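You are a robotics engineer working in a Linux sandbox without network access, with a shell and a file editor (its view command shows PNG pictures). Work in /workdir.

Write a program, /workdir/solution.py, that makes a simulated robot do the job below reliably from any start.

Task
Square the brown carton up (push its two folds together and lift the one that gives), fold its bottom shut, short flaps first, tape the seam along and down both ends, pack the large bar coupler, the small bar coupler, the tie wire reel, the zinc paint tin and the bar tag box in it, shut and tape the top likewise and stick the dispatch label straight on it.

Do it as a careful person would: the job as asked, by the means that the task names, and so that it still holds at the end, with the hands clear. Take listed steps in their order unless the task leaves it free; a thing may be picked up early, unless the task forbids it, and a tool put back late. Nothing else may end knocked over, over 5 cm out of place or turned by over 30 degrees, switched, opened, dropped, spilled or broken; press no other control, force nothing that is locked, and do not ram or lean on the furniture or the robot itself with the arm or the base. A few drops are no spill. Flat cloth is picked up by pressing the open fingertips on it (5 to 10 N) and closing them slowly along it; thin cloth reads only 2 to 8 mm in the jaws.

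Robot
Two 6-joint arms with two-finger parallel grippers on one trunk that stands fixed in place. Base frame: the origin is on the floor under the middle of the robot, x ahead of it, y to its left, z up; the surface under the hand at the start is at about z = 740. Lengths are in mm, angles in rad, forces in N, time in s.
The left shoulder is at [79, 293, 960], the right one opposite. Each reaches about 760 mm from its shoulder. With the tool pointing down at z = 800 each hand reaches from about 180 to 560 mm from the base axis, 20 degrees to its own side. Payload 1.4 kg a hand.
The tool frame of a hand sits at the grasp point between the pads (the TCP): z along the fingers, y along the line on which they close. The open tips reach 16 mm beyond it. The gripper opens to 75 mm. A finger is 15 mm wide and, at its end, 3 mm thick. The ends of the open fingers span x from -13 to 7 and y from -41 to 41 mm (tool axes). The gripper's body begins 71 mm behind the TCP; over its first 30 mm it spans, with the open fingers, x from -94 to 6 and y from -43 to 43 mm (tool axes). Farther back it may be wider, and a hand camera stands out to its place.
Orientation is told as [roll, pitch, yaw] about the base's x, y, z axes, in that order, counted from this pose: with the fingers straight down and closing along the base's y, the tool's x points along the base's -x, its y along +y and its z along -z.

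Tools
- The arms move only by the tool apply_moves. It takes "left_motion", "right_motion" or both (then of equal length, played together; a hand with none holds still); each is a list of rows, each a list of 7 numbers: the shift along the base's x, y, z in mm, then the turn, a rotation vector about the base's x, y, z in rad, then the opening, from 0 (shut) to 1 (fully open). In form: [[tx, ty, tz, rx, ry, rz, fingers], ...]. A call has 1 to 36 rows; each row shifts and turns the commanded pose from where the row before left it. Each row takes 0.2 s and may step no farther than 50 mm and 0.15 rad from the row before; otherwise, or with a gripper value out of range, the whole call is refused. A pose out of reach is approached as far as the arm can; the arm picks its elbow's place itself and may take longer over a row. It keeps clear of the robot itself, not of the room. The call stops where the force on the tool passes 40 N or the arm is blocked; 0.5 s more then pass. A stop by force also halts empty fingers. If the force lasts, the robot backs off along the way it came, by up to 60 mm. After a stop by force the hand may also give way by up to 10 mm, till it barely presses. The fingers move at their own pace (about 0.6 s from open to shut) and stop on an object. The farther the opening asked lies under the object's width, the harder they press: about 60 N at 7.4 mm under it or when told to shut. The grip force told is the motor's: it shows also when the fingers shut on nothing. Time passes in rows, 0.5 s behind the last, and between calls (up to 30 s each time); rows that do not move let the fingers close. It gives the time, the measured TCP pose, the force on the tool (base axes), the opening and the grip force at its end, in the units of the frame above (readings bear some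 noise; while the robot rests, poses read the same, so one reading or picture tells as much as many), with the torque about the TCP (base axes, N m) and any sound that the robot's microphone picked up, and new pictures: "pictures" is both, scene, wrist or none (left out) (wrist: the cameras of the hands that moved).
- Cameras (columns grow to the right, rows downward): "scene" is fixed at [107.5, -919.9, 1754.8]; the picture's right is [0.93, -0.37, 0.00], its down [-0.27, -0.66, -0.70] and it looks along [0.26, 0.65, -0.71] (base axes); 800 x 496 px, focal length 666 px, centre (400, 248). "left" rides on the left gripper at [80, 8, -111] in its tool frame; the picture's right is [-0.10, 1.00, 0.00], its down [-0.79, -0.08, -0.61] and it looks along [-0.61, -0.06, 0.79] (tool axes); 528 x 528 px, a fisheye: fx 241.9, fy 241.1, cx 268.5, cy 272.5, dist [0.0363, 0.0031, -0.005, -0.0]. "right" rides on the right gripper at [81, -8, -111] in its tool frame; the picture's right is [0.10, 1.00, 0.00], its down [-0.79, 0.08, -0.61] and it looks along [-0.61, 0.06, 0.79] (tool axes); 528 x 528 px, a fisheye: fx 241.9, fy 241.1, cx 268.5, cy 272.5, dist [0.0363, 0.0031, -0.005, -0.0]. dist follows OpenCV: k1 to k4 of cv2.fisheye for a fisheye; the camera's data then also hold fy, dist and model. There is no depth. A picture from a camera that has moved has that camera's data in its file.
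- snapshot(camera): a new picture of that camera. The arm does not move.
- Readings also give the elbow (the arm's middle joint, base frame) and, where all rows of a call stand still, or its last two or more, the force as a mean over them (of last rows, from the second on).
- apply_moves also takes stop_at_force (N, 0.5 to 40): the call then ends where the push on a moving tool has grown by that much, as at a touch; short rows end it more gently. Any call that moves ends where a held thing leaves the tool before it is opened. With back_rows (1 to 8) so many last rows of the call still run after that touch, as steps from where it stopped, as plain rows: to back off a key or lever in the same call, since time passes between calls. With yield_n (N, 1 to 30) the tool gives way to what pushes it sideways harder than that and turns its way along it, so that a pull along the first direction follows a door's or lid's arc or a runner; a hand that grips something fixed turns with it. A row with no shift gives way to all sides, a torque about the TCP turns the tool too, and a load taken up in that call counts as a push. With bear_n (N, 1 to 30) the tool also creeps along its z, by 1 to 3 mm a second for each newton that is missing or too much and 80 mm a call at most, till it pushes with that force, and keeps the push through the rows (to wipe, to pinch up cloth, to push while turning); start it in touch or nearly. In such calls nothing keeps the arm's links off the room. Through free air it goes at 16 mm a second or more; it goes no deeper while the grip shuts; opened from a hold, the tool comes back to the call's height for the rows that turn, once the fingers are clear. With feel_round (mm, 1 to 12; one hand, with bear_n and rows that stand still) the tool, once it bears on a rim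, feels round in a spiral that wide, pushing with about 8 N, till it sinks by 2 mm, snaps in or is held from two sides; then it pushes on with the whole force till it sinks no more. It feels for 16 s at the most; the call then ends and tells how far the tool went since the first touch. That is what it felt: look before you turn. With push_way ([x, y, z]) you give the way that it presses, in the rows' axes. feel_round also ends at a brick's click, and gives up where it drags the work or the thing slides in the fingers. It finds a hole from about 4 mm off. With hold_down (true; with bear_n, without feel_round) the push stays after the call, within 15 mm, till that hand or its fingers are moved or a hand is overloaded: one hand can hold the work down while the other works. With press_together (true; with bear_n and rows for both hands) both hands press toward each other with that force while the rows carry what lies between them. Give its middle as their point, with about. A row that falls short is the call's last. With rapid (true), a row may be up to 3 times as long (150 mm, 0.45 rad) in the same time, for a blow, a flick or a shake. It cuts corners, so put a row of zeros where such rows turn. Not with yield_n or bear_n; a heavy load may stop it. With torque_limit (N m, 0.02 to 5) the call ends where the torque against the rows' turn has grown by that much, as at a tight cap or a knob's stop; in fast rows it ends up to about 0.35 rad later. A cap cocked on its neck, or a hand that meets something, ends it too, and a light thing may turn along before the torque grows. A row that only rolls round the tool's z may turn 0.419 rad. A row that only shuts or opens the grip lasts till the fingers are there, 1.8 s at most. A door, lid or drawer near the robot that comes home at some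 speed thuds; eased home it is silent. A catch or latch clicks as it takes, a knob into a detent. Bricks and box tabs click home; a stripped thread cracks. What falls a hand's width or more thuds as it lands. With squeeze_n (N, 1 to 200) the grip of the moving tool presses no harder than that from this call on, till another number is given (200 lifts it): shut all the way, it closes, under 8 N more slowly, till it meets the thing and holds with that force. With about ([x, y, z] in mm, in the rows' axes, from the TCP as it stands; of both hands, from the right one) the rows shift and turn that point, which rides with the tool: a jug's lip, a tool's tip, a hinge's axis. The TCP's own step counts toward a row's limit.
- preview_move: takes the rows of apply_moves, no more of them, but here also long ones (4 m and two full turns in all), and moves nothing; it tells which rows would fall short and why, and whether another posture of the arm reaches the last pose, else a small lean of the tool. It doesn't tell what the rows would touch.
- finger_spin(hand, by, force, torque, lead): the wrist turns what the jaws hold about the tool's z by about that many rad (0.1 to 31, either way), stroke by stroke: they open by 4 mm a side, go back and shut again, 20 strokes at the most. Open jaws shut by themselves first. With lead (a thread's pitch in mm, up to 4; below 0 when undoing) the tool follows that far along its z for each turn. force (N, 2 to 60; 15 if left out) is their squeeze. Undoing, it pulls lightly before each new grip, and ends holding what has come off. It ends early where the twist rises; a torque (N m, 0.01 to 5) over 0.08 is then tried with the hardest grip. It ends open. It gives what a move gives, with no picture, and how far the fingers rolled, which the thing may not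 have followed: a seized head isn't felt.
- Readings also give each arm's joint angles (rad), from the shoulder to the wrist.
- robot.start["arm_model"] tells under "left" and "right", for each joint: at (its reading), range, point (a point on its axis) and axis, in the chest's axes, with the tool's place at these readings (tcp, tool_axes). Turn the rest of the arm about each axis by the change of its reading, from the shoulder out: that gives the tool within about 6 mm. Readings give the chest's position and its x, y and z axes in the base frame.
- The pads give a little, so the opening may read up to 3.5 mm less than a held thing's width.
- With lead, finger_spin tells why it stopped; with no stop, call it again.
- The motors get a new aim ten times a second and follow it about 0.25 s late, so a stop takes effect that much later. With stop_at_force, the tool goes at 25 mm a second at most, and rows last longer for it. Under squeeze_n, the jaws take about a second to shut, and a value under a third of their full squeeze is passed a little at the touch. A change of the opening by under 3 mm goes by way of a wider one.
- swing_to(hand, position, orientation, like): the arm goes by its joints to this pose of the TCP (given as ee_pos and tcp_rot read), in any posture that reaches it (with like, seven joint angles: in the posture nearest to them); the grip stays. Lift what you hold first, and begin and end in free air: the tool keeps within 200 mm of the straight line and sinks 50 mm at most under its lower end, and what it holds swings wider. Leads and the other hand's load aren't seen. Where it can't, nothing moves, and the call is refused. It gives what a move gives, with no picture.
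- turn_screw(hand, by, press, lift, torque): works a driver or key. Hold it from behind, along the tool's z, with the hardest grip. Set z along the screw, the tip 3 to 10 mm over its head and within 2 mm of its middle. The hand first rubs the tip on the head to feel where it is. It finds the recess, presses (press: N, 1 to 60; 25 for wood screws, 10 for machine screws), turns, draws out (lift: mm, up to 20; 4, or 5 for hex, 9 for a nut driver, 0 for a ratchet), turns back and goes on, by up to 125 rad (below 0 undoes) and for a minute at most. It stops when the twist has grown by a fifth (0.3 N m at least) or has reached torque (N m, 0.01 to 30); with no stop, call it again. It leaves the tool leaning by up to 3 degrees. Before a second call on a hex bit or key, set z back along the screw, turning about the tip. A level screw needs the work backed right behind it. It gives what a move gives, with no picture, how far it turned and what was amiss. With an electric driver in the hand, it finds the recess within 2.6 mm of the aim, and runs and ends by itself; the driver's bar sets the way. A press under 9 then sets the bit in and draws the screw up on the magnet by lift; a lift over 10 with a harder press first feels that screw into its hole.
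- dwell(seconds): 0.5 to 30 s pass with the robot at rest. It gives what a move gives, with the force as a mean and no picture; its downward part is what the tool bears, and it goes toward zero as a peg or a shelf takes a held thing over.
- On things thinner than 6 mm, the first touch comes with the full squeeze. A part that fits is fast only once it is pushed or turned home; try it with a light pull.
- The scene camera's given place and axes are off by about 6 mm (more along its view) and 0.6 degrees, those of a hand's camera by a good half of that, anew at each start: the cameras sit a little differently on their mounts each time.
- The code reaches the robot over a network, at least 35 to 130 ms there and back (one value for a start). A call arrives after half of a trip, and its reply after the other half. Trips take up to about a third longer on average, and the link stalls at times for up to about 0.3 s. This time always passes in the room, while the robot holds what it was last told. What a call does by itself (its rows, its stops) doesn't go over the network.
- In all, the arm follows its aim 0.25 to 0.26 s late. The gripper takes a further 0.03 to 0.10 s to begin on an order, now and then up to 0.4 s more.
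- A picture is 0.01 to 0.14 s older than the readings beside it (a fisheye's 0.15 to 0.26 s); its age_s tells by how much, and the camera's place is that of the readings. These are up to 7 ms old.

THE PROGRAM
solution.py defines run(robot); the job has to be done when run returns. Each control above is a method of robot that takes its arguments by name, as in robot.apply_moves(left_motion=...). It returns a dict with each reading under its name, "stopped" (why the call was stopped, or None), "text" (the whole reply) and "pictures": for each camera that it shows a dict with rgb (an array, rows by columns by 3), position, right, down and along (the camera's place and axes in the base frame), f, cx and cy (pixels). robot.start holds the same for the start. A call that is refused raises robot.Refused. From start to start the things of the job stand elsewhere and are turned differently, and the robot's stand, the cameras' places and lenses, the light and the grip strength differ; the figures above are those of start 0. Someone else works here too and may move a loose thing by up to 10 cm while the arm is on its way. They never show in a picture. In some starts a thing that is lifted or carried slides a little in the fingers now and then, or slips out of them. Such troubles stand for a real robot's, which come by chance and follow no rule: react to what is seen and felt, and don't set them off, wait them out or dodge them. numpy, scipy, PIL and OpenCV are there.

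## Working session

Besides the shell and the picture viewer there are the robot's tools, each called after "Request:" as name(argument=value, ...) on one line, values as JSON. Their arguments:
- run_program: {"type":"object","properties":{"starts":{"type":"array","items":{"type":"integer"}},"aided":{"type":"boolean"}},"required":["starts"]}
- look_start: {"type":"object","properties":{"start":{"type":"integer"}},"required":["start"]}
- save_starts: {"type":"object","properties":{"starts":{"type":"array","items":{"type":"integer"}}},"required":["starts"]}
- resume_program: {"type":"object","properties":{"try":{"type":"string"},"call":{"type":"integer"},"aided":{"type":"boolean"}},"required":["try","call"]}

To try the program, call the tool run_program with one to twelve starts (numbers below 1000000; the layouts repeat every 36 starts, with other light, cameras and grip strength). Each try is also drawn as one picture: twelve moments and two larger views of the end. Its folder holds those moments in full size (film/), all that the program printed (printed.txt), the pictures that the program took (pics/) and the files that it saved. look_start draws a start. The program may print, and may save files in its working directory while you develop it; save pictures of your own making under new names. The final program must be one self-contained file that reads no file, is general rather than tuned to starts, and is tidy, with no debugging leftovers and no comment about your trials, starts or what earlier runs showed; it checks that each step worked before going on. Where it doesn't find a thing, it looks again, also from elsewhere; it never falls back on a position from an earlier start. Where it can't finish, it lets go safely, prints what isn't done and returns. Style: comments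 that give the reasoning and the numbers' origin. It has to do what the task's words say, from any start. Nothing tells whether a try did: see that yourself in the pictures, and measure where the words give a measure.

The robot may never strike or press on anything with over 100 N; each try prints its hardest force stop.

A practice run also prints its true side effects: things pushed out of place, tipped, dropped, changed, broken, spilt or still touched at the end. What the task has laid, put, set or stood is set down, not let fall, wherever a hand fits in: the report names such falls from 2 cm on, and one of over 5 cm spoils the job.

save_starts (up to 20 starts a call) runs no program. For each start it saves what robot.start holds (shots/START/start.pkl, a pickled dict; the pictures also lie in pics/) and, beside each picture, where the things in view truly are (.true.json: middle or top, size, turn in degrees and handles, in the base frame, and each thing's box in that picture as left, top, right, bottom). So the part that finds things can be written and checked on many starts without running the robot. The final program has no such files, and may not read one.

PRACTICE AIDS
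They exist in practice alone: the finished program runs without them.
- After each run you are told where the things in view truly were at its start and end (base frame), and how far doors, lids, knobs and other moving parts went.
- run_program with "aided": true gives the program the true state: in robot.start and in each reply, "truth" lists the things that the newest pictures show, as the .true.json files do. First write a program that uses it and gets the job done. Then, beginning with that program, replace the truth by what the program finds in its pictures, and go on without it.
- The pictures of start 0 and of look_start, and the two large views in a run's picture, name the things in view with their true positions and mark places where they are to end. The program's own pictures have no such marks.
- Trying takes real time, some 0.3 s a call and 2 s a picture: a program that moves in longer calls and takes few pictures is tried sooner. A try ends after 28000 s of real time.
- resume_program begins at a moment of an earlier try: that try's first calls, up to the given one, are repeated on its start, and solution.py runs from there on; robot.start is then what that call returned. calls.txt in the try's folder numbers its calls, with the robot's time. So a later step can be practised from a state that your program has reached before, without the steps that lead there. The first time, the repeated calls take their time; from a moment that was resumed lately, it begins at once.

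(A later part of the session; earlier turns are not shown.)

```bash
cd /workdir; ls; wc -l src/*; cat src/57_survey.py
```

```text
dev
pics
runs
shots
solution.py
src
start0
tmp
    32 src/00_head.py
    89 src/10_geometry.py
   242 src/20_arm.py
   202 src/30_things.py
   413 src/40_motion.py
   340 src/50_vision.py
   144 src/55_calibrate.py
   243 src/57_survey.py
   105 src/58_handle.py
   174 src/60_square.py
   155 src/62_turn.py
   148 src/64_flaps.py
   368 src/66_tape.py
   247 src/68_pack.py
   156 src/70_label.py
   105 src/90_run.py
  3163 total
# ---------------------------------------------------------------------------------------------
# Finding the things
# ---------------------------------------------------------------------------------------------

MATERIALS = {LARGE: ("steel",), SMALL: ("brass",), TAGS: ("yellow",), TIN: ("steel", "green"),
             REEL: ("blue", "white"), FEEDER: ("black", "white"), GUN: ("red",)}


def pattern(thing):
    """What a thing looks like from above. A cut at half height lies within its outline from
    wherever it is seen."""
    name, (length, width, height) = thing.name, thing.size
    level = partial(patch, length=length, width=None if thing.round else max(width, 24))
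    patches = [(level(height / 2), *MATERIALS[name])]
    if name == GUN and thing.lie == FLAT:
        patches.append((patch(height / 2, 108, at=TAPE_ROLL), "tape", "red"))
    elif thing.lie == ON_BACK:  # the side plate hides half of the roll and some of the handle
        patches = [(patch(height / 2, 100, 24, (-13, 0)), "red"),
                   (patch(height - 8, 80, 44, (TAPE_ROLL[0], -56)), "tape", "red")]
    elif name == GUN:
        hub = LIES[thing.lie] @ TAPE_ROLL
        patches.append((patch(height / 2 + hub[2] + 20, 98, 49, hub), "tape", "red"))
    elif name == FEEDER:
        patches += [(level(10), "black"), (patch(height, *SIZES[LABEL][:2], (LABEL_LEAD, 0)), "white")]
    elif name == TIN:
        patches += [(level(5), "green"), (level(height), "steel")][:1 + thing.round]
    elif name == REEL and thing.round:
        patches = [(level(height), "blue"), (level(height), *MATERIALS[name])]
    return patches


def find_bench(rig, views):
    """The bench top measures 700 by 1200 mm, and the carton lies near its front, in the middle."""
    carton, size = rig.carton, (700, 1200)
    middle = carton.ground(170, 0, 0)[:2]
    plan = Plan(views, middle - 900, middle + 900, 8)
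    score, x, y, yaw = plan.match([(patch(0, *size), "bench")], carton.yaw + np.arange(-45, 46),
                                  norm(plan.xy - middle) < 220)
    print(f"  bench {score:.2f}", I([x, y, yaw, *(middle - (x, y))]))  # DEV
    if score < 0.2:
        raise Setback("the bench is not to be seen")
    return block("bench", Frame(vec(x, y, BENCH), rz(yaw)), (*size, 999))


def find_board(rig, views):
    """The instruction board, 420 by 300 mm, stands behind the carton and leans back."""
    carton = rig.carton
    middle = carton.frame(0, 60, -300)[:2]
    plan = Plan(views, middle - 450, middle + 450, 6, carton.prisms())
    score, x, y, yaw = plan.match([(patch(3, 60, 420), "steel")],
                                  carton.yaw + np.arange(-45, 46, 3), norm(plan.xy - middle) < 200)
    foot = Frame(vec(x, y, BENCH), rz(yaw)).child((-30, 0, 0), ry(20))
    return [block("board", foot.child((30, 0, 150)), (60, 440, 320))] if score > 0.15 else []


def search(rig, views, known, reach):
    """Look for a thing within `reach` of where it was known. It returns by how much its edges are
    plainer than they need be, how likely it is all in all, and the thing as it is seen."""
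    name, middle, patches = known.name, known.frame.origin[:2], pattern(known)
    others = [prism for thing in rig.things.values() if thing.name != name
              for prism in thing.prisms()]
    corners = rig.bench.frame.world(BOX_CORNERS * rig.bench.extent)[:, :2]
    span = reach + max(norm(p.frame.origin[:2]) + norm(p.extent[:2]) for p, *_ in patches)
    low, high = np.clip([middle - span, middle + span], corners.min(0), corners.max(0))
    others = [prism for prism in others if prism.distance(vec(*middle, BENCH)) < span + 150]
    plan = Plan(views, low - 30, high + 30, 3 if name in GOODS else 5, others)
    points = np.dstack([plan.xy, np.full(plan.xy.shape[:2], known.foot + 10)])
    overhang = 20 if name == GUN else -10  # the gun's handle may stand out over the bench's edge
    allowed = ((rig.bench.distance(points) < overhang) & (norm(plan.xy - middle) < reach)
               & (rig.carton.covers(points) == (known.foot >= FLOOR)))
    for prism in others:
        allowed &= prism.distance(points) > 3
    for board in rig.fixtures:  # its pictures are not the things
        allowed &= (np.abs(board.frame.local(points)[..., :2] - (200, 0)) > (240, 230)).any(-1)
    yaws = {GUN: range(-180, 180, 4), FEEDER: range(90, 270, 5)}.get(
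        name, known.yaw + np.arange(-90, 90, 6))
    score, x, y, yaw = plan.match(patches, [known.yaw] if known.round else yaws, allowed, known.foot)
    print(f"  search {name} {known.lie} {known.foot:.0f} {score:.2f}", I([x, y]), end="")  # DEV
    guesses = [replace(known, x=x, y=y, yaw=yaw)] * (score > 0.22)
    if name in GOODS and name in rig.things and name not in rig.fallen:  # steel shows little colour
        guesses.append(known)
    merit, thing = max((pin_down(rig, views, guess, others) for guess in guesses),
                       key=lambda pair: pair[0], default=(0, known))
    print(f" -> {merit:.2f}", I([thing.x, thing.y, thing.yaw]), "true", I(TRUTH.get(name.replace("tape", "red tape"), {}).get("centre", ())))  # DEV
    return merit - (0.5 if name == GUN else 0.64), merit + score - apart(known, thing) / 1000, thing


def pin_down(rig, views, thing, others):
    """How well the edges of a thing that is roughly known show in the views, and its place."""
    views = nearest(views, thing.frame.origin, 4)
    if thing.name in GOODS:
        snaps = [pair for pair in (snap(rig, view, thing, others) for view in views) if pair[0]]
        merit = np.mean([merit for merit, _ in snaps] or 0)
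        return merit, thing.changed(next((by for each, by in snaps if each > 0.85 * merit), ZERO))
    reach, edges = (10, card_edges) if thing.name == GUN else (20, paper_edges)
    result = fit(views, lambda by: thing.changed(by).prisms()[thing.name == FEEDER:3], (5, 5, 6),
                 reach, edges, others + thing.prisms()[3:], 6.0)
    return result.support, thing.changed(result.x)


def look_afresh(rig, target, facing=UP, arm=None):
    """Views of a place from somewhere else, by the hand on whose side of the carton it lies."""
    arm = arm or (rig.left if target[1] > rig.carton.y - 50 else rig.right)
    aims, _ = vantages(rig, arm, target, 60)  # things may not be where they should: keep well off
    rays = unit(np.array([aim.tool(*HAND_BODY[-1, :3]) for aim in aims]) - target)
    hidden = np.any([ray_hits(prism, target + 30 * facing, rays) < 300
                     for prism in rig.carton.prisms()], 0)
    aside = np.abs([ray @ aim.axes[:, 1] for ray, aim in zip(rays, aims)])
    merits = rays @ facing - hidden - 0.4 * aside + 0.3 * rig.random.random(len(aims))
    rig.travel({arm: aims[merits.argmax()]}, 55)
    return look(rig, arm.name, "scene")


def any_way_up(*things):
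    return [replace(thing, lie=lie) for thing in things for lie in (FLAT, *OTHER_LIES[thing.name])]


def locate(rig, name, views, reach=140, *guesses):
    """Find a thing where it was last seen or, as someone may move it by 100 mm, around there."""
    for turn, more in enumerate((0, 0, 100, 100, 300, 600, 600)):
        tries = guesses or (any_way_up(rig.things[name]) if more else [rig.things[name]])
        merit, _, thing = max((search(rig, views, guess, reach + more) for guess in tries),
                              key=lambda find: (find[0] > 0, find[1]))
        if merit > 0:
            return rig.note(thing)
        thing = (thing, tries[0])[turn % 2]
        views = look_afresh(rig, thing.frame.world(thing.centre))
    raise Setback(f"the {name} is not to be seen")


def find_fallen(rig, name):
    """A thing that has slipped may lie any way up, and if it is a good, in the carton, too."""
    known, feet, views = rig.things[name], [BENCH], look(rig, "scene", "left", "right")
    if name in GOODS and rig.carton.lower == SHUT and apart(known, rig.carton) < 220:
        feet.append(FLOOR)
        views += look_afresh(rig, rig.carton.ground(0, 0, 20), UP, rig.right)[:1]
    for reach in (300, 40):  # roughly at first, then from close by
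        views += look_afresh(rig, known.frame.world(known.centre))[:1]
        known = locate(rig, name, views, reach, *any_way_up(*[replace(known, foot=foot) for foot in feet]))
    for good in rig.loose:
        if good.name != name and apart(good, known) < 110:  # it may have been knocked aside
            locate(rig, good.name, views, 70)
    rig.fallen = [other for other in rig.fallen if other != name]


class Shadowgraph:
    """Where a view shows card, on a screen that stands in the carton and faces the camera."""
    CELL, HALF = 7, 50

    def __init__(self, view, middle, others):
        ray = middle - view.frame.origin
        right = unit(np.cross(ray, UP))
        self.frame = Frame(view.frame.origin, np.c_[right, np.cross(unit(ray), right), unit(ray)])
        self.depth = norm(ray)
        rows, columns = np.mgrid[-self.HALF:self.HALF + 1, -self.HALF:self.HALF + 1] * self.CELL
        points = self.frame.world(np.dstack([columns, rows, np.full(rows.shape, self.depth)]))
        colours = view.colours(view.project(points))
        self.seen = view.sees(points, others)
        self.card = self.seen & (likeness(colours, "brown") > 0.3)

    def shadow(self, plates):
        local = self.frame.local(plates)
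        cells = local[..., :2] / np.maximum(local[..., 2:], 20) * self.depth / self.CELL + self.HALF
        canvas = np.zeros(self.seen.shape, np.uint8)
        for outline in np.round(cells * 8).astype(np.int32):
            cv2.fillConvexPoly(canvas, outline, 1, shift=3)
        return self.seen & (canvas > 0)


def measure_flap(views, carton, side):
    """The carton with a long flap at the angle at which its free edges show best."""
    name, angles = f"carton upper {side} flap", np.arange(-20, 80, 2)
    others = [prism for prism in carton.prisms() if prism.name != name]
    flaps = [prism for angle in angles for prism in carton.folded(**{side: angle}).prisms()
             if prism.name == name]
    merits = -np.minimum(np.abs(angles - carton.upper[SIDES.index(side)]) / 15, 2)
    for view in views:
        edges = [edge_points(view, flap, 20, np.not_equal) for flap in flaps]
        owners, edges = np.repeat(range(len(edges)), [len(each) for each in edges]), np.vstack(edges)
        free = norm(carton.flap(side, 0).local(edges[:, 2])[:, ::2]) > 25
        seen = free & view.sees(edges[:, ::4], others).all(1)
        if seen.any():
            merits += np.max([np.bincount(owners[seen], sharpness(view, edges[seen], aside) - 0.5,
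                                          len(angles)) for aside in (-1.5, 0, 1.5)], 0)
    return carton.folded(**{side: float(angles[gaussian_filter1d(merits, 0.8).argmax()])})


def match_carton(rig, views, guess):
    """The carton like `guess` that the views show, and how well they show it (1 at best)."""
    others = [prism for name, thing in rig.things.items() if name in (GUN, FEEDER)
              for prism in thing.prisms()]
    screens = [Shadowgraph(view, guess.frame.origin, others) for view in views]
    plate = np.array([(0, 1, 1), (0, -1, 1), (0, -1, -1), (0, 1, -1)])

    def shadows(carton):
        plates = np.array([prism.frame.world(plate * prism.extent) for prism in carton.prisms()])
        return [(screen.shadow(plates), screen.card) for screen in screens]

    def merits(changes):
        return vec(*[sum(2 * (shadow & card).sum() - shadow.sum()
                         for shadow, card in shadows(guess.changed(change)))
                     for change in changes]) - 8 * norm(changes / spread) ** 2

    stiff = guess.taped or guess.corner < 8
    spread = vec(45, 45, 15, 1e-3 if stiff else 12 if guess.lying else 5)
    carton = guess.changed(rig.hunt(merits, [0 * spread], spread, np.geomspace(1, 0.08, 10), 32, 4)[1])
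    for sides in [(), SIDES[2:]][:1 + (not guess.lying and guess.upper != SHUT)]:
        for side in sides:
            carton = measure_flap(views, carton, side)
        result = fit(views, lambda x: carton.changed(x).prisms(), spread / 5, 10, others=others)
        carton = carton.changed(result.x)
    both = either = 0
    for shadow, card in shadows(carton):
        near = cv2.dilate(shadow.astype(np.uint8), np.ones((13, 13))) > 0
        both, either = both + (shadow & card).sum(), either + (shadow | card & near).sum()
    print(f"  match {both / max(either, 200):.2f} {result.support:.2f} {result.count}", I([carton.x, carton.y, carton.yaw, carton.corner, *carton.upper[2:]]))  # DEV
    return carton, min(both / max(either, 200), result.support)


def locate_carton(rig, views, *guesses):
    """Fit the carton to the hands' views and the scene: as it is known, or as one of the guesses."""
    views, guesses = views + look(rig, "scene"), [rig.carton, *guesses]
    for turn in (0, 35, -35, 0):
        carton, quality = max((match_carton(rig, views, guess) for guess in guesses),
                              key=lambda pair: pair[1])
        if quality > 0.7:
            return rig.note(carton)
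        if quality > 0.45:
            rig.note(carton)
        guesses.append(carton.changed((0, 0, turn)))
        views = look_afresh(rig, rig.carton.frame.origin)
    raise Setback("the carton does not look as it should")


def survey(rig):
    """Calibrate, then find the bench and all that is on it."""
    views = look(rig, "scene", "left", "right")
    calibrate(rig, views)
    rig.bench, rig.fixtures = find_bench(rig, views), find_board(rig, views)
    # The plainest things come first, so that their places are ruled out for the others.
    for name in (GUN, FEEDER, TAGS, REEL, TIN, SMALL, LARGE):
        aside = -380 if name == GUN else 420
        locate(rig, name, views, 300, Thing(name, rig.carton.x, rig.carton.y + aside, 0))
```

```bash
cd /workdir; cat src/68_pack.py src/90_run.py
```

```text
# ---------------------------------------------------------------------------------------------
# Packing
# ---------------------------------------------------------------------------------------------

# Between the upright flaps the hand has little room, and the left end must stay free for the short
# flap there to be bent down. This layout leaves the most room by the shapes of hand and goods.
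# For each good: the turn of the grip (see at_good) and the choice for `stowing`.
SLOTS = {LARGE: (90, vec(-14, -97, 0, 91, 36, -2, 3, 8)),
         SMALL: (0, vec(35, 24, 0, 91, -4, -15, -12, -8)),
         REEL: (0, vec(50, -43, 0, 129, 20, -10, -10, 2)),
         TIN: (0, vec(-20, -50, 0, 89, 18, -2, 4, 10)),
         TAGS: (0, vec(-19, 13, 0, 90, -9, 0, 1, 16))}
# Heights and tilts on the way in: high up, the wrist cannot bend far enough to point straight down.
SHAFT = (215, 20), (170, 10), (120, 0), (45, 0)


def grip_width(good, turn):
    return good.size[0 if turn > 45 else 1]


def at_good(good, turn, pitch, lean=0.0, play=20.0):
    """The open fingers around a good, their tips 5 mm above its foot. At a `turn` of 0 they close
    across it, at 90 on its ends. `pitch` tilts the hand alone, `lean` the good with it."""
    width, height = grip_width(good, turn), good.size[2]
    return Aim(vec(good.x, good.y, good.foot + (height * cos(lean) + width * abs(sin(lean))) / 2),
               rz(good.yaw + turn) @ rx(lean) @ ry(pitch) @ DOWNWARD, min(width + play, FULL_GAP),
               at=vec(-2.5, 0, TIP[2] - min(height / 2 - 5, 15) / cos(pitch)))


def fetching_way(good, turn, pitch, spin=0.0):
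    aim = at_good(good.changed((0, 0, spin)), turn, pitch)
    shaft = [(80, 0)] if good.foot < FLOOR else SHAFT[:-1]
    return [raised(aim, *each) for each in (*shaft, (good.size[2] + 3, 0), (0, 0))]


def raised(aim, z, tilt):
    return aim.shifted(z * UP).but(axes=ry(-tilt) @ aim.axes)


def spins(good):
    """The turns about the upright after which a good looks the same."""
    return [(spin,) for spin in range(0, 360, 15 if good.round else 180)]


def all_grips(good):
    both = good.name in (LARGE, SMALL) and good.lie == FLAT
    return itertools.product((0, 90) if both else (0,), range(-48, 37, 12))


def fetching_room(rig, arm, goods, grip, gone=()):
    """For each of these places of a good, the room that the hand has to take or leave it there."""
    ways = [fetching_way(good, *grip, *spin) for good in goods for spin in spins(good)]
    return rig.rate(arm, ways, ignore=(goods[0].name, "carton lower", *gone), touch=("bench",),
                    beside=[PARKED[rig.other(arm).name]]).reshape(len(goods), -1).max(1)


def best_room(rig, arm, good, gone=()):
    return max(fetching_room(rig, arm, [good], grip, gone)[0] for grip in all_grips(good))


def fetch(rig, arm, name, grip):
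    def way(_, spin):
        return fetching_way(rig.things[name], *grip, spin)

    park(rig, rig.other(arm))
    spin, = line_up(rig, partial(locate, rig, name), way, spins(rig.things[name]), [arm], least=-3,
                    ignore=(name, "carton lower"), touch=("bench",))[arm]
    good, aims = rig.things[name], way(arm, spin)
    held = Frame(aims[-1].at, aims[-1].axes.T @ rz(good.yaw + spin))
    take(rig, arm, name, grip_width(good, grip[0]), held, aims[1:], *aims[-3::-1])


def free_places(rig, good):
    """Places on the bench for a good, with room for the fingers around it."""
    points = np.array(list(itertools.product(range(180, 600, 20), range(-160, 500, 20), [BENCH + 15])))
    room = np.min([shape.distance(points) for shape in rig.obstacles((good.name,))], 0)
    return [replace(good, x=x, y=y, foot=BENCH)
            for x, y, _ in points[(room > 58) & (rig.bench.distance(points) < -50)]]


def leave(rig, arm):
    """Set the held good down on the bench, as near as there is room."""
    held = arm.load.frame

    def way(place):
        aim = Aim(place.frame.origin, place.frame.axes @ held.axes.T, min(arm.gap + 20, FULL_GAP),
                  at=held.origin)
        return [aim.shifted(80 * UP), aim.shifted(35 * UP), aim]

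    places = [(replace(place, yaw=yaw),) for place in free_places(rig, arm.load.thing)[::3]
              for yaw in range(0, 360, 30)]
    place, = rig.best(arm, way, places, lambda place: norm(place.frame.origin - arm.aim.point) / 20,
                      touch=("bench",))
    rig.travel({arm: way(place)[0].but(gap=0)}, pace=0.7)
    put(rig, arm, place, way(place), way(place)[:1])


def shift(rig, arm, places, merits):
    """Move a good to the best of the places that the hand can. It returns whether it could."""
    free_up(rig, arm, places[0].name, partial(best_room, rig, arm))
    good, options = rig.things[places[0].name], []
    for grip in all_grips(good):
        here = fetching_room(rig, arm, [good], grip)[0]
        if here > 2:
            room = np.minimum(here, fetching_room(rig, arm, places, grip))
            scores = np.where(room > 2, room + merits - abs(grip[1]) / 12 - grip[0] / 45, -np.inf)
            options.append((scores.max(), scores.argmax(), grip))
    score, index, grip = max(options, default=(-np.inf, 0, 0))
    if score == -np.inf:
        return False
    print("  shift", good.name, grip, I([places[index].x, places[index].y, places[index].yaw, score]))  # DEV
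    fetch(rig, arm, good.name, grip)
    way = partial(fetching_way, places[index], *grip)
    aims = way(*rig.best(arm, way, spins(good), least=-5, touch=("bench",)))
    rig.travel({arm: aims[0].but(gap=0)}, pace=0.7)
    put(rig, arm, places[index], aims, aims[:1])
    return True


def make_room(rig, room, *wanted):
    """Put goods aside, away from the carton and from the `wanted` places of things, for as long as
    they keep room(goods taken as gone) below zero."""
    for _ in GOODS:
        if room(()) >= 0 or room([good.name for good in rig.loose]) < room(()) + 1:
            return
        zone = [prism for thing in (rig.carton, *wanted) for prism in thing.prisms()]

        def distance(good):
            return min(prism.distance(good.frame.origin) for prism in zone)

        good = max(rig.loose, key=lambda good: room((good.name,)) - distance(good) / 100)
        places = sorted((place for place in free_places(rig, good)
                         if place.y > 110 and distance(place) > 100), key=partial(apart, good))
        places = [place.changed((0, 0, turn)) for place in places[:60:2]
                  for turn in (0, -45, 45, 90)[:1 if good.round else 4]]
        if not (places and shift(rig, rig.left, places, vec(*[-apart(good, p) / 20 for p in places]))):
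            raise Setback(f"the {good.name} is in the way")


def stowing(carton, good, choice):
    """The good in its place, and the ways down and up again. It comes down a little beside its
    place, where there is more room, and goes the rest just above the floor."""
    x, y, z, heading, pitch, lean, *beside = choice
    turn, (x, y, _) = SLOTS[good.name][0] * (good.lie == FLAT), carton.ground(x, y, 0)
    good = replace(good, x=x, y=y, yaw=carton.yaw + heading - turn, foot=FLOOR + z)
    aim, step = at_good(good, turn, pitch, lean, play=8), carton.ground.axes @ vec(*beside, 0)
    shaft = [raised(aim.shifted(step), max(high - z, 45), tilt) for high, tilt in SHAFT]
    return (good, [*shaft, aim.shifted(step + 6 * UP), aim.shifted(4 * UP), aim],
            [aim.shifted(33 * UP), *shaft[::-1]])


def plan_stowing(rig, good):
    """Suit a good's slot to where the carton and the other goods are. If a fallen good has taken
    the slot, this one goes on top of that."""
    carton, right = rig.carton, rig.right
    others = [shape for shape in rig.obstacles(("carton lower", "carton upper"))
              if shape.distance(carton.frame.origin) < 150]
    rules = {"touch": ("bench",), "beside": False}

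    def rooms(choices):
        goods, downs, ups = zip(*[stowing(carton, good, choice) for choice in choices])
        hulls = np.array([each.prisms()[0].hull() for each in goods])
        steps = np.array([down[-3].point - down[-1].point for down in downs])
        # Brushing something sideways does no harm, coming down on it does.
        return np.min([
            rig.rate(right, [down[:5] for down in downs], ignore=("carton lower", *GOODS), **rules),
            rig.rate(right, [[down[-3], down[-1], up[0]] for down, up in zip(downs, ups)],
                     ignore=("carton lower",), **rules) + 5,
            flap_room(carton, hulls) - 2,
            *[shape.distance(hulls).min(1) + 6 for shape in others],
            *[shape.distance(hulls + steps[:, None]).min(1) for shape in others]], 0)

    def merits(slot, choices):
        room = rooms(choices)
        return (np.minimum(room, 8) + 0.3 * room
                - np.abs(choices - slot) @ vec(0.4, 0.4, 0, 0.02, 0.1, 0.1, 0, 0))

    for level in sorted({0, *[each.foot + each.size[2] - FLOOR for each in rig.packed]}):
        slot = SLOTS[good.name][1] + np.r_[level * UP, [0] * 5]
        _, choice = rig.hunt(partial(merits, slot), [slot], vec(3, 3, 0, 7, 3, 3, 4, 4),
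                             np.geomspace(1.5, 0.2, 7))
        print("  stow", good.name, I(rooms([choice])), I(choice))  # DEV
        if rooms([choice])[0] > -4:
            return choice
    raise Setback(f"there is no room for the {good.name} in the carton")


def flap_room(carton, hulls):
    """How far goods keep from where the left flap swings."""
    return norm(carton.flap("left", 0).local(hulls)[..., ::2]).min(-1) - FLAP


def pass_on(rig, arm, name, grips):
    """Lay a good where the right hand can take it with one of the grips."""
    make_room(rig, lambda gone: best_room(rig, arm, rig.things[name], gone) - 2.5)
    spot = Thing(name, 360, 90, 0)  # the middle of what both hands reach from above
    for berth in (0, 75, 115):
        make_room(rig, lambda gone: min([apart(spot, good) - berth for good in rig.loose
                                         if good.name not in (name, *gone)] + [1]), spot)
        good = rig.things[name]
        places = [replace(place, yaw=yaw)
                  for place in sorted(free_places(rig, good), key=partial(apart, spot))[:40]
                  for yaw in range(0, 180, 180 if good.round else 15)]
        for grip in grips:
            room = fetching_room(rig, rig.right, places, grip)
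            some = np.argsort(-room.round(), kind="stable")[:min((room > 9).sum(), 20 if good.round else 120)]
            if len(some) and shift(rig, arm, [places[i] for i in some], room[some]):
                return
    raise Setback(f"the {name} cannot be passed to the right hand")


def take_up(rig, name):
    """Take a good into the right hand, in the grip that its slot calls for."""
    turn, pitch = SLOTS[name][0] * (rig.things[name].lie == FLAT), SLOTS[name][1][4]
    # Held by its ends, a coupler may be set down on the next of its six flats.
    grips = [(turn, pitch - 60), (turn, pitch)][turn == 0:]
    for _ in range(3):
        good = rig.things[name]
        room = [fetching_room(rig, rig.right, [good], grip)[0] for grip in grips]
        if max(room) > 4:
            break
        inside = good in rig.packed and best_room(rig, rig.right, good) > 2
        pass_on(rig, rig.right if inside or good.y < -60 else rig.left, name, grips)
    fetch(rig, rig.right, name, grips[np.argmax(np.minimum(room, 10))])


def stays(rig, good):
    """A good that has fallen into the carton stays there, unless it is in the way and can be had."""
    return (apart(good, stowing(rig.carton, good, SLOTS[good.name][1])[0]) < 12
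            or all(best_room(rig, arm, good) < 4 for arm in rig.arms))


def pack(rig, name):
    right = rig.right
    if not right.load:
        if rig.things[name] in rig.packed and (rig.attempt > 2 or stays(rig, rig.things[name])):
            return
        put_right(rig)
        take_up(rig, name)
    good = right.load.thing
    line_up(rig, partial(locate_carton, rig),
            lambda _: [stowing(rig.carton, good, SLOTS[name][1])[1][0].but(gap=0)], [()], [right])
    put(rig, right, *stowing(rig.carton, good, plan_stowing(rig, good)))
    # The hand has felt it arrive. Where the camera sees it, too, that tells its place better.
    merit, _, seen = search(rig, look(rig, "right"), rig.things[name], 15)
    if merit > 0.05:
        rig.note(seen)
# ---------------------------------------------------------------------------------------------
# The job
# ---------------------------------------------------------------------------------------------

ATTEMPTS = 8
# Each step takes up the work from whatever state an earlier attempt at it has left.
STEPS = (("find the things", survey),
         ("square the carton up", square_up),
         ("stand it with its bottom up", stand_up),
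         ("fold the bottom in", fold_in),
         ("tape the bottom", tape),
         ("turn the carton over", turn_over),
         *[(f"pack the {name}", partial(pack, name=name)) for name in GOODS],
         ("fold the top in", fold_in),
         ("tape the top", tape),
         ("lay the label on", lay_label),
         ("press the label down", press_label))


def back_out(rig, arm):
    """A way out of a tight spot, in steps toward more room; in doubt up and backward."""
    steps = unit(np.array(list(itertools.product((-1, 0, 1), (-1, 0, 1), (0, 1))), float))
    way = [arm.aim]
    for _ in range(12):
        tries = [way[-1].shifted(20 * step).but(axes=ry(tilt) @ way[-1].axes)
                 for tilt in (0, -5) for step in steps]
        room = rig.rate(arm, [[aim] for aim in tries], enough=40)
        bias = steps @ (5 * UP - 4 * way[-1].axes[:, 2])
        best = np.argmax(room + np.r_[bias, bias - 2])
        way.append(tries[best])
        if len(way) > 3 and room[best] > 30:
            break
    return way


def let_go(rig):
    """Take the forces off, and bring the hands into the open, as far as that goes."""
    with suppress(Setback):
        rig.move({arm: [Aim(arm.tool(*TIP), arm.tool.axes, arm.aim.gap)] for arm in rig.arms}, 40)
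    for arm in rig.arms:
        with suppress(Setback):
            if not arm.load and arm.aim.gap < arm.gap - 1.5:  # the fingers pinch something
                rig.grip(arm, min(arm.gap + 20, FULL_GAP))
    for arm in rig.arms * 2:
        with suppress(Setback):
            if rig.rate(arm, [[arm.aim]], enough=40)[0] < 30:
                rig.move({arm: back_out(rig, arm)}, 60)


def recover(rig):
    """After a setback, free the hands and see how the carton now is."""
    let_go(rig)
    if rig.bench is None:
        return
    if rig.left.holds(*GOODS):
        leave(rig, rig.left)
    park(rig, *[arm for arm in rig.arms if not arm.load])
    locate_carton(rig, look(rig, "left", "right"), *rig.maybe)
    for name in sorted(set(rig.fallen)):
        find_fallen(rig, name)


def carry_out(rig, task, step):
    """Try a step until it works; it returns whether it did."""
    for rig.attempt in range(ATTEMPTS):
        try:
            if rig.attempt:
                recover(rig)
            rig.maybe = ()
            step(rig)
            return True
        except Setback as setback:
            print(f"{task}: {setback}")
            failed(rig, setback)  # DEV
    return False


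def clear_away(rig):
    """Lay down what the hands still hold, and take them away from the work."""
    for arm in rig.arms:
        if arm.holds(GUN):
            return_gun(rig)
        elif arm.holds(*GOODS):
            leave(rig, arm)
    park(rig, *rig.arms)


def finish(rig, cleanly):
    for _ in range(3):
        try:
            if not cleanly:
                let_go(rig)
            clear_away(rig)
            return
        except Setback as setback:
            print(f"clearing away: {setback}")
            cleanly = False


def run(robot):
    rig, left_over = Rig(robot), list(STEPS)
    while left_over and carry_out(rig, *left_over[0]):
        left_over.pop(0)
    finish(rig, not left_over)
    print("Not done: " + "; ".join(task for task, _ in left_over) if left_over else "All done.")
```

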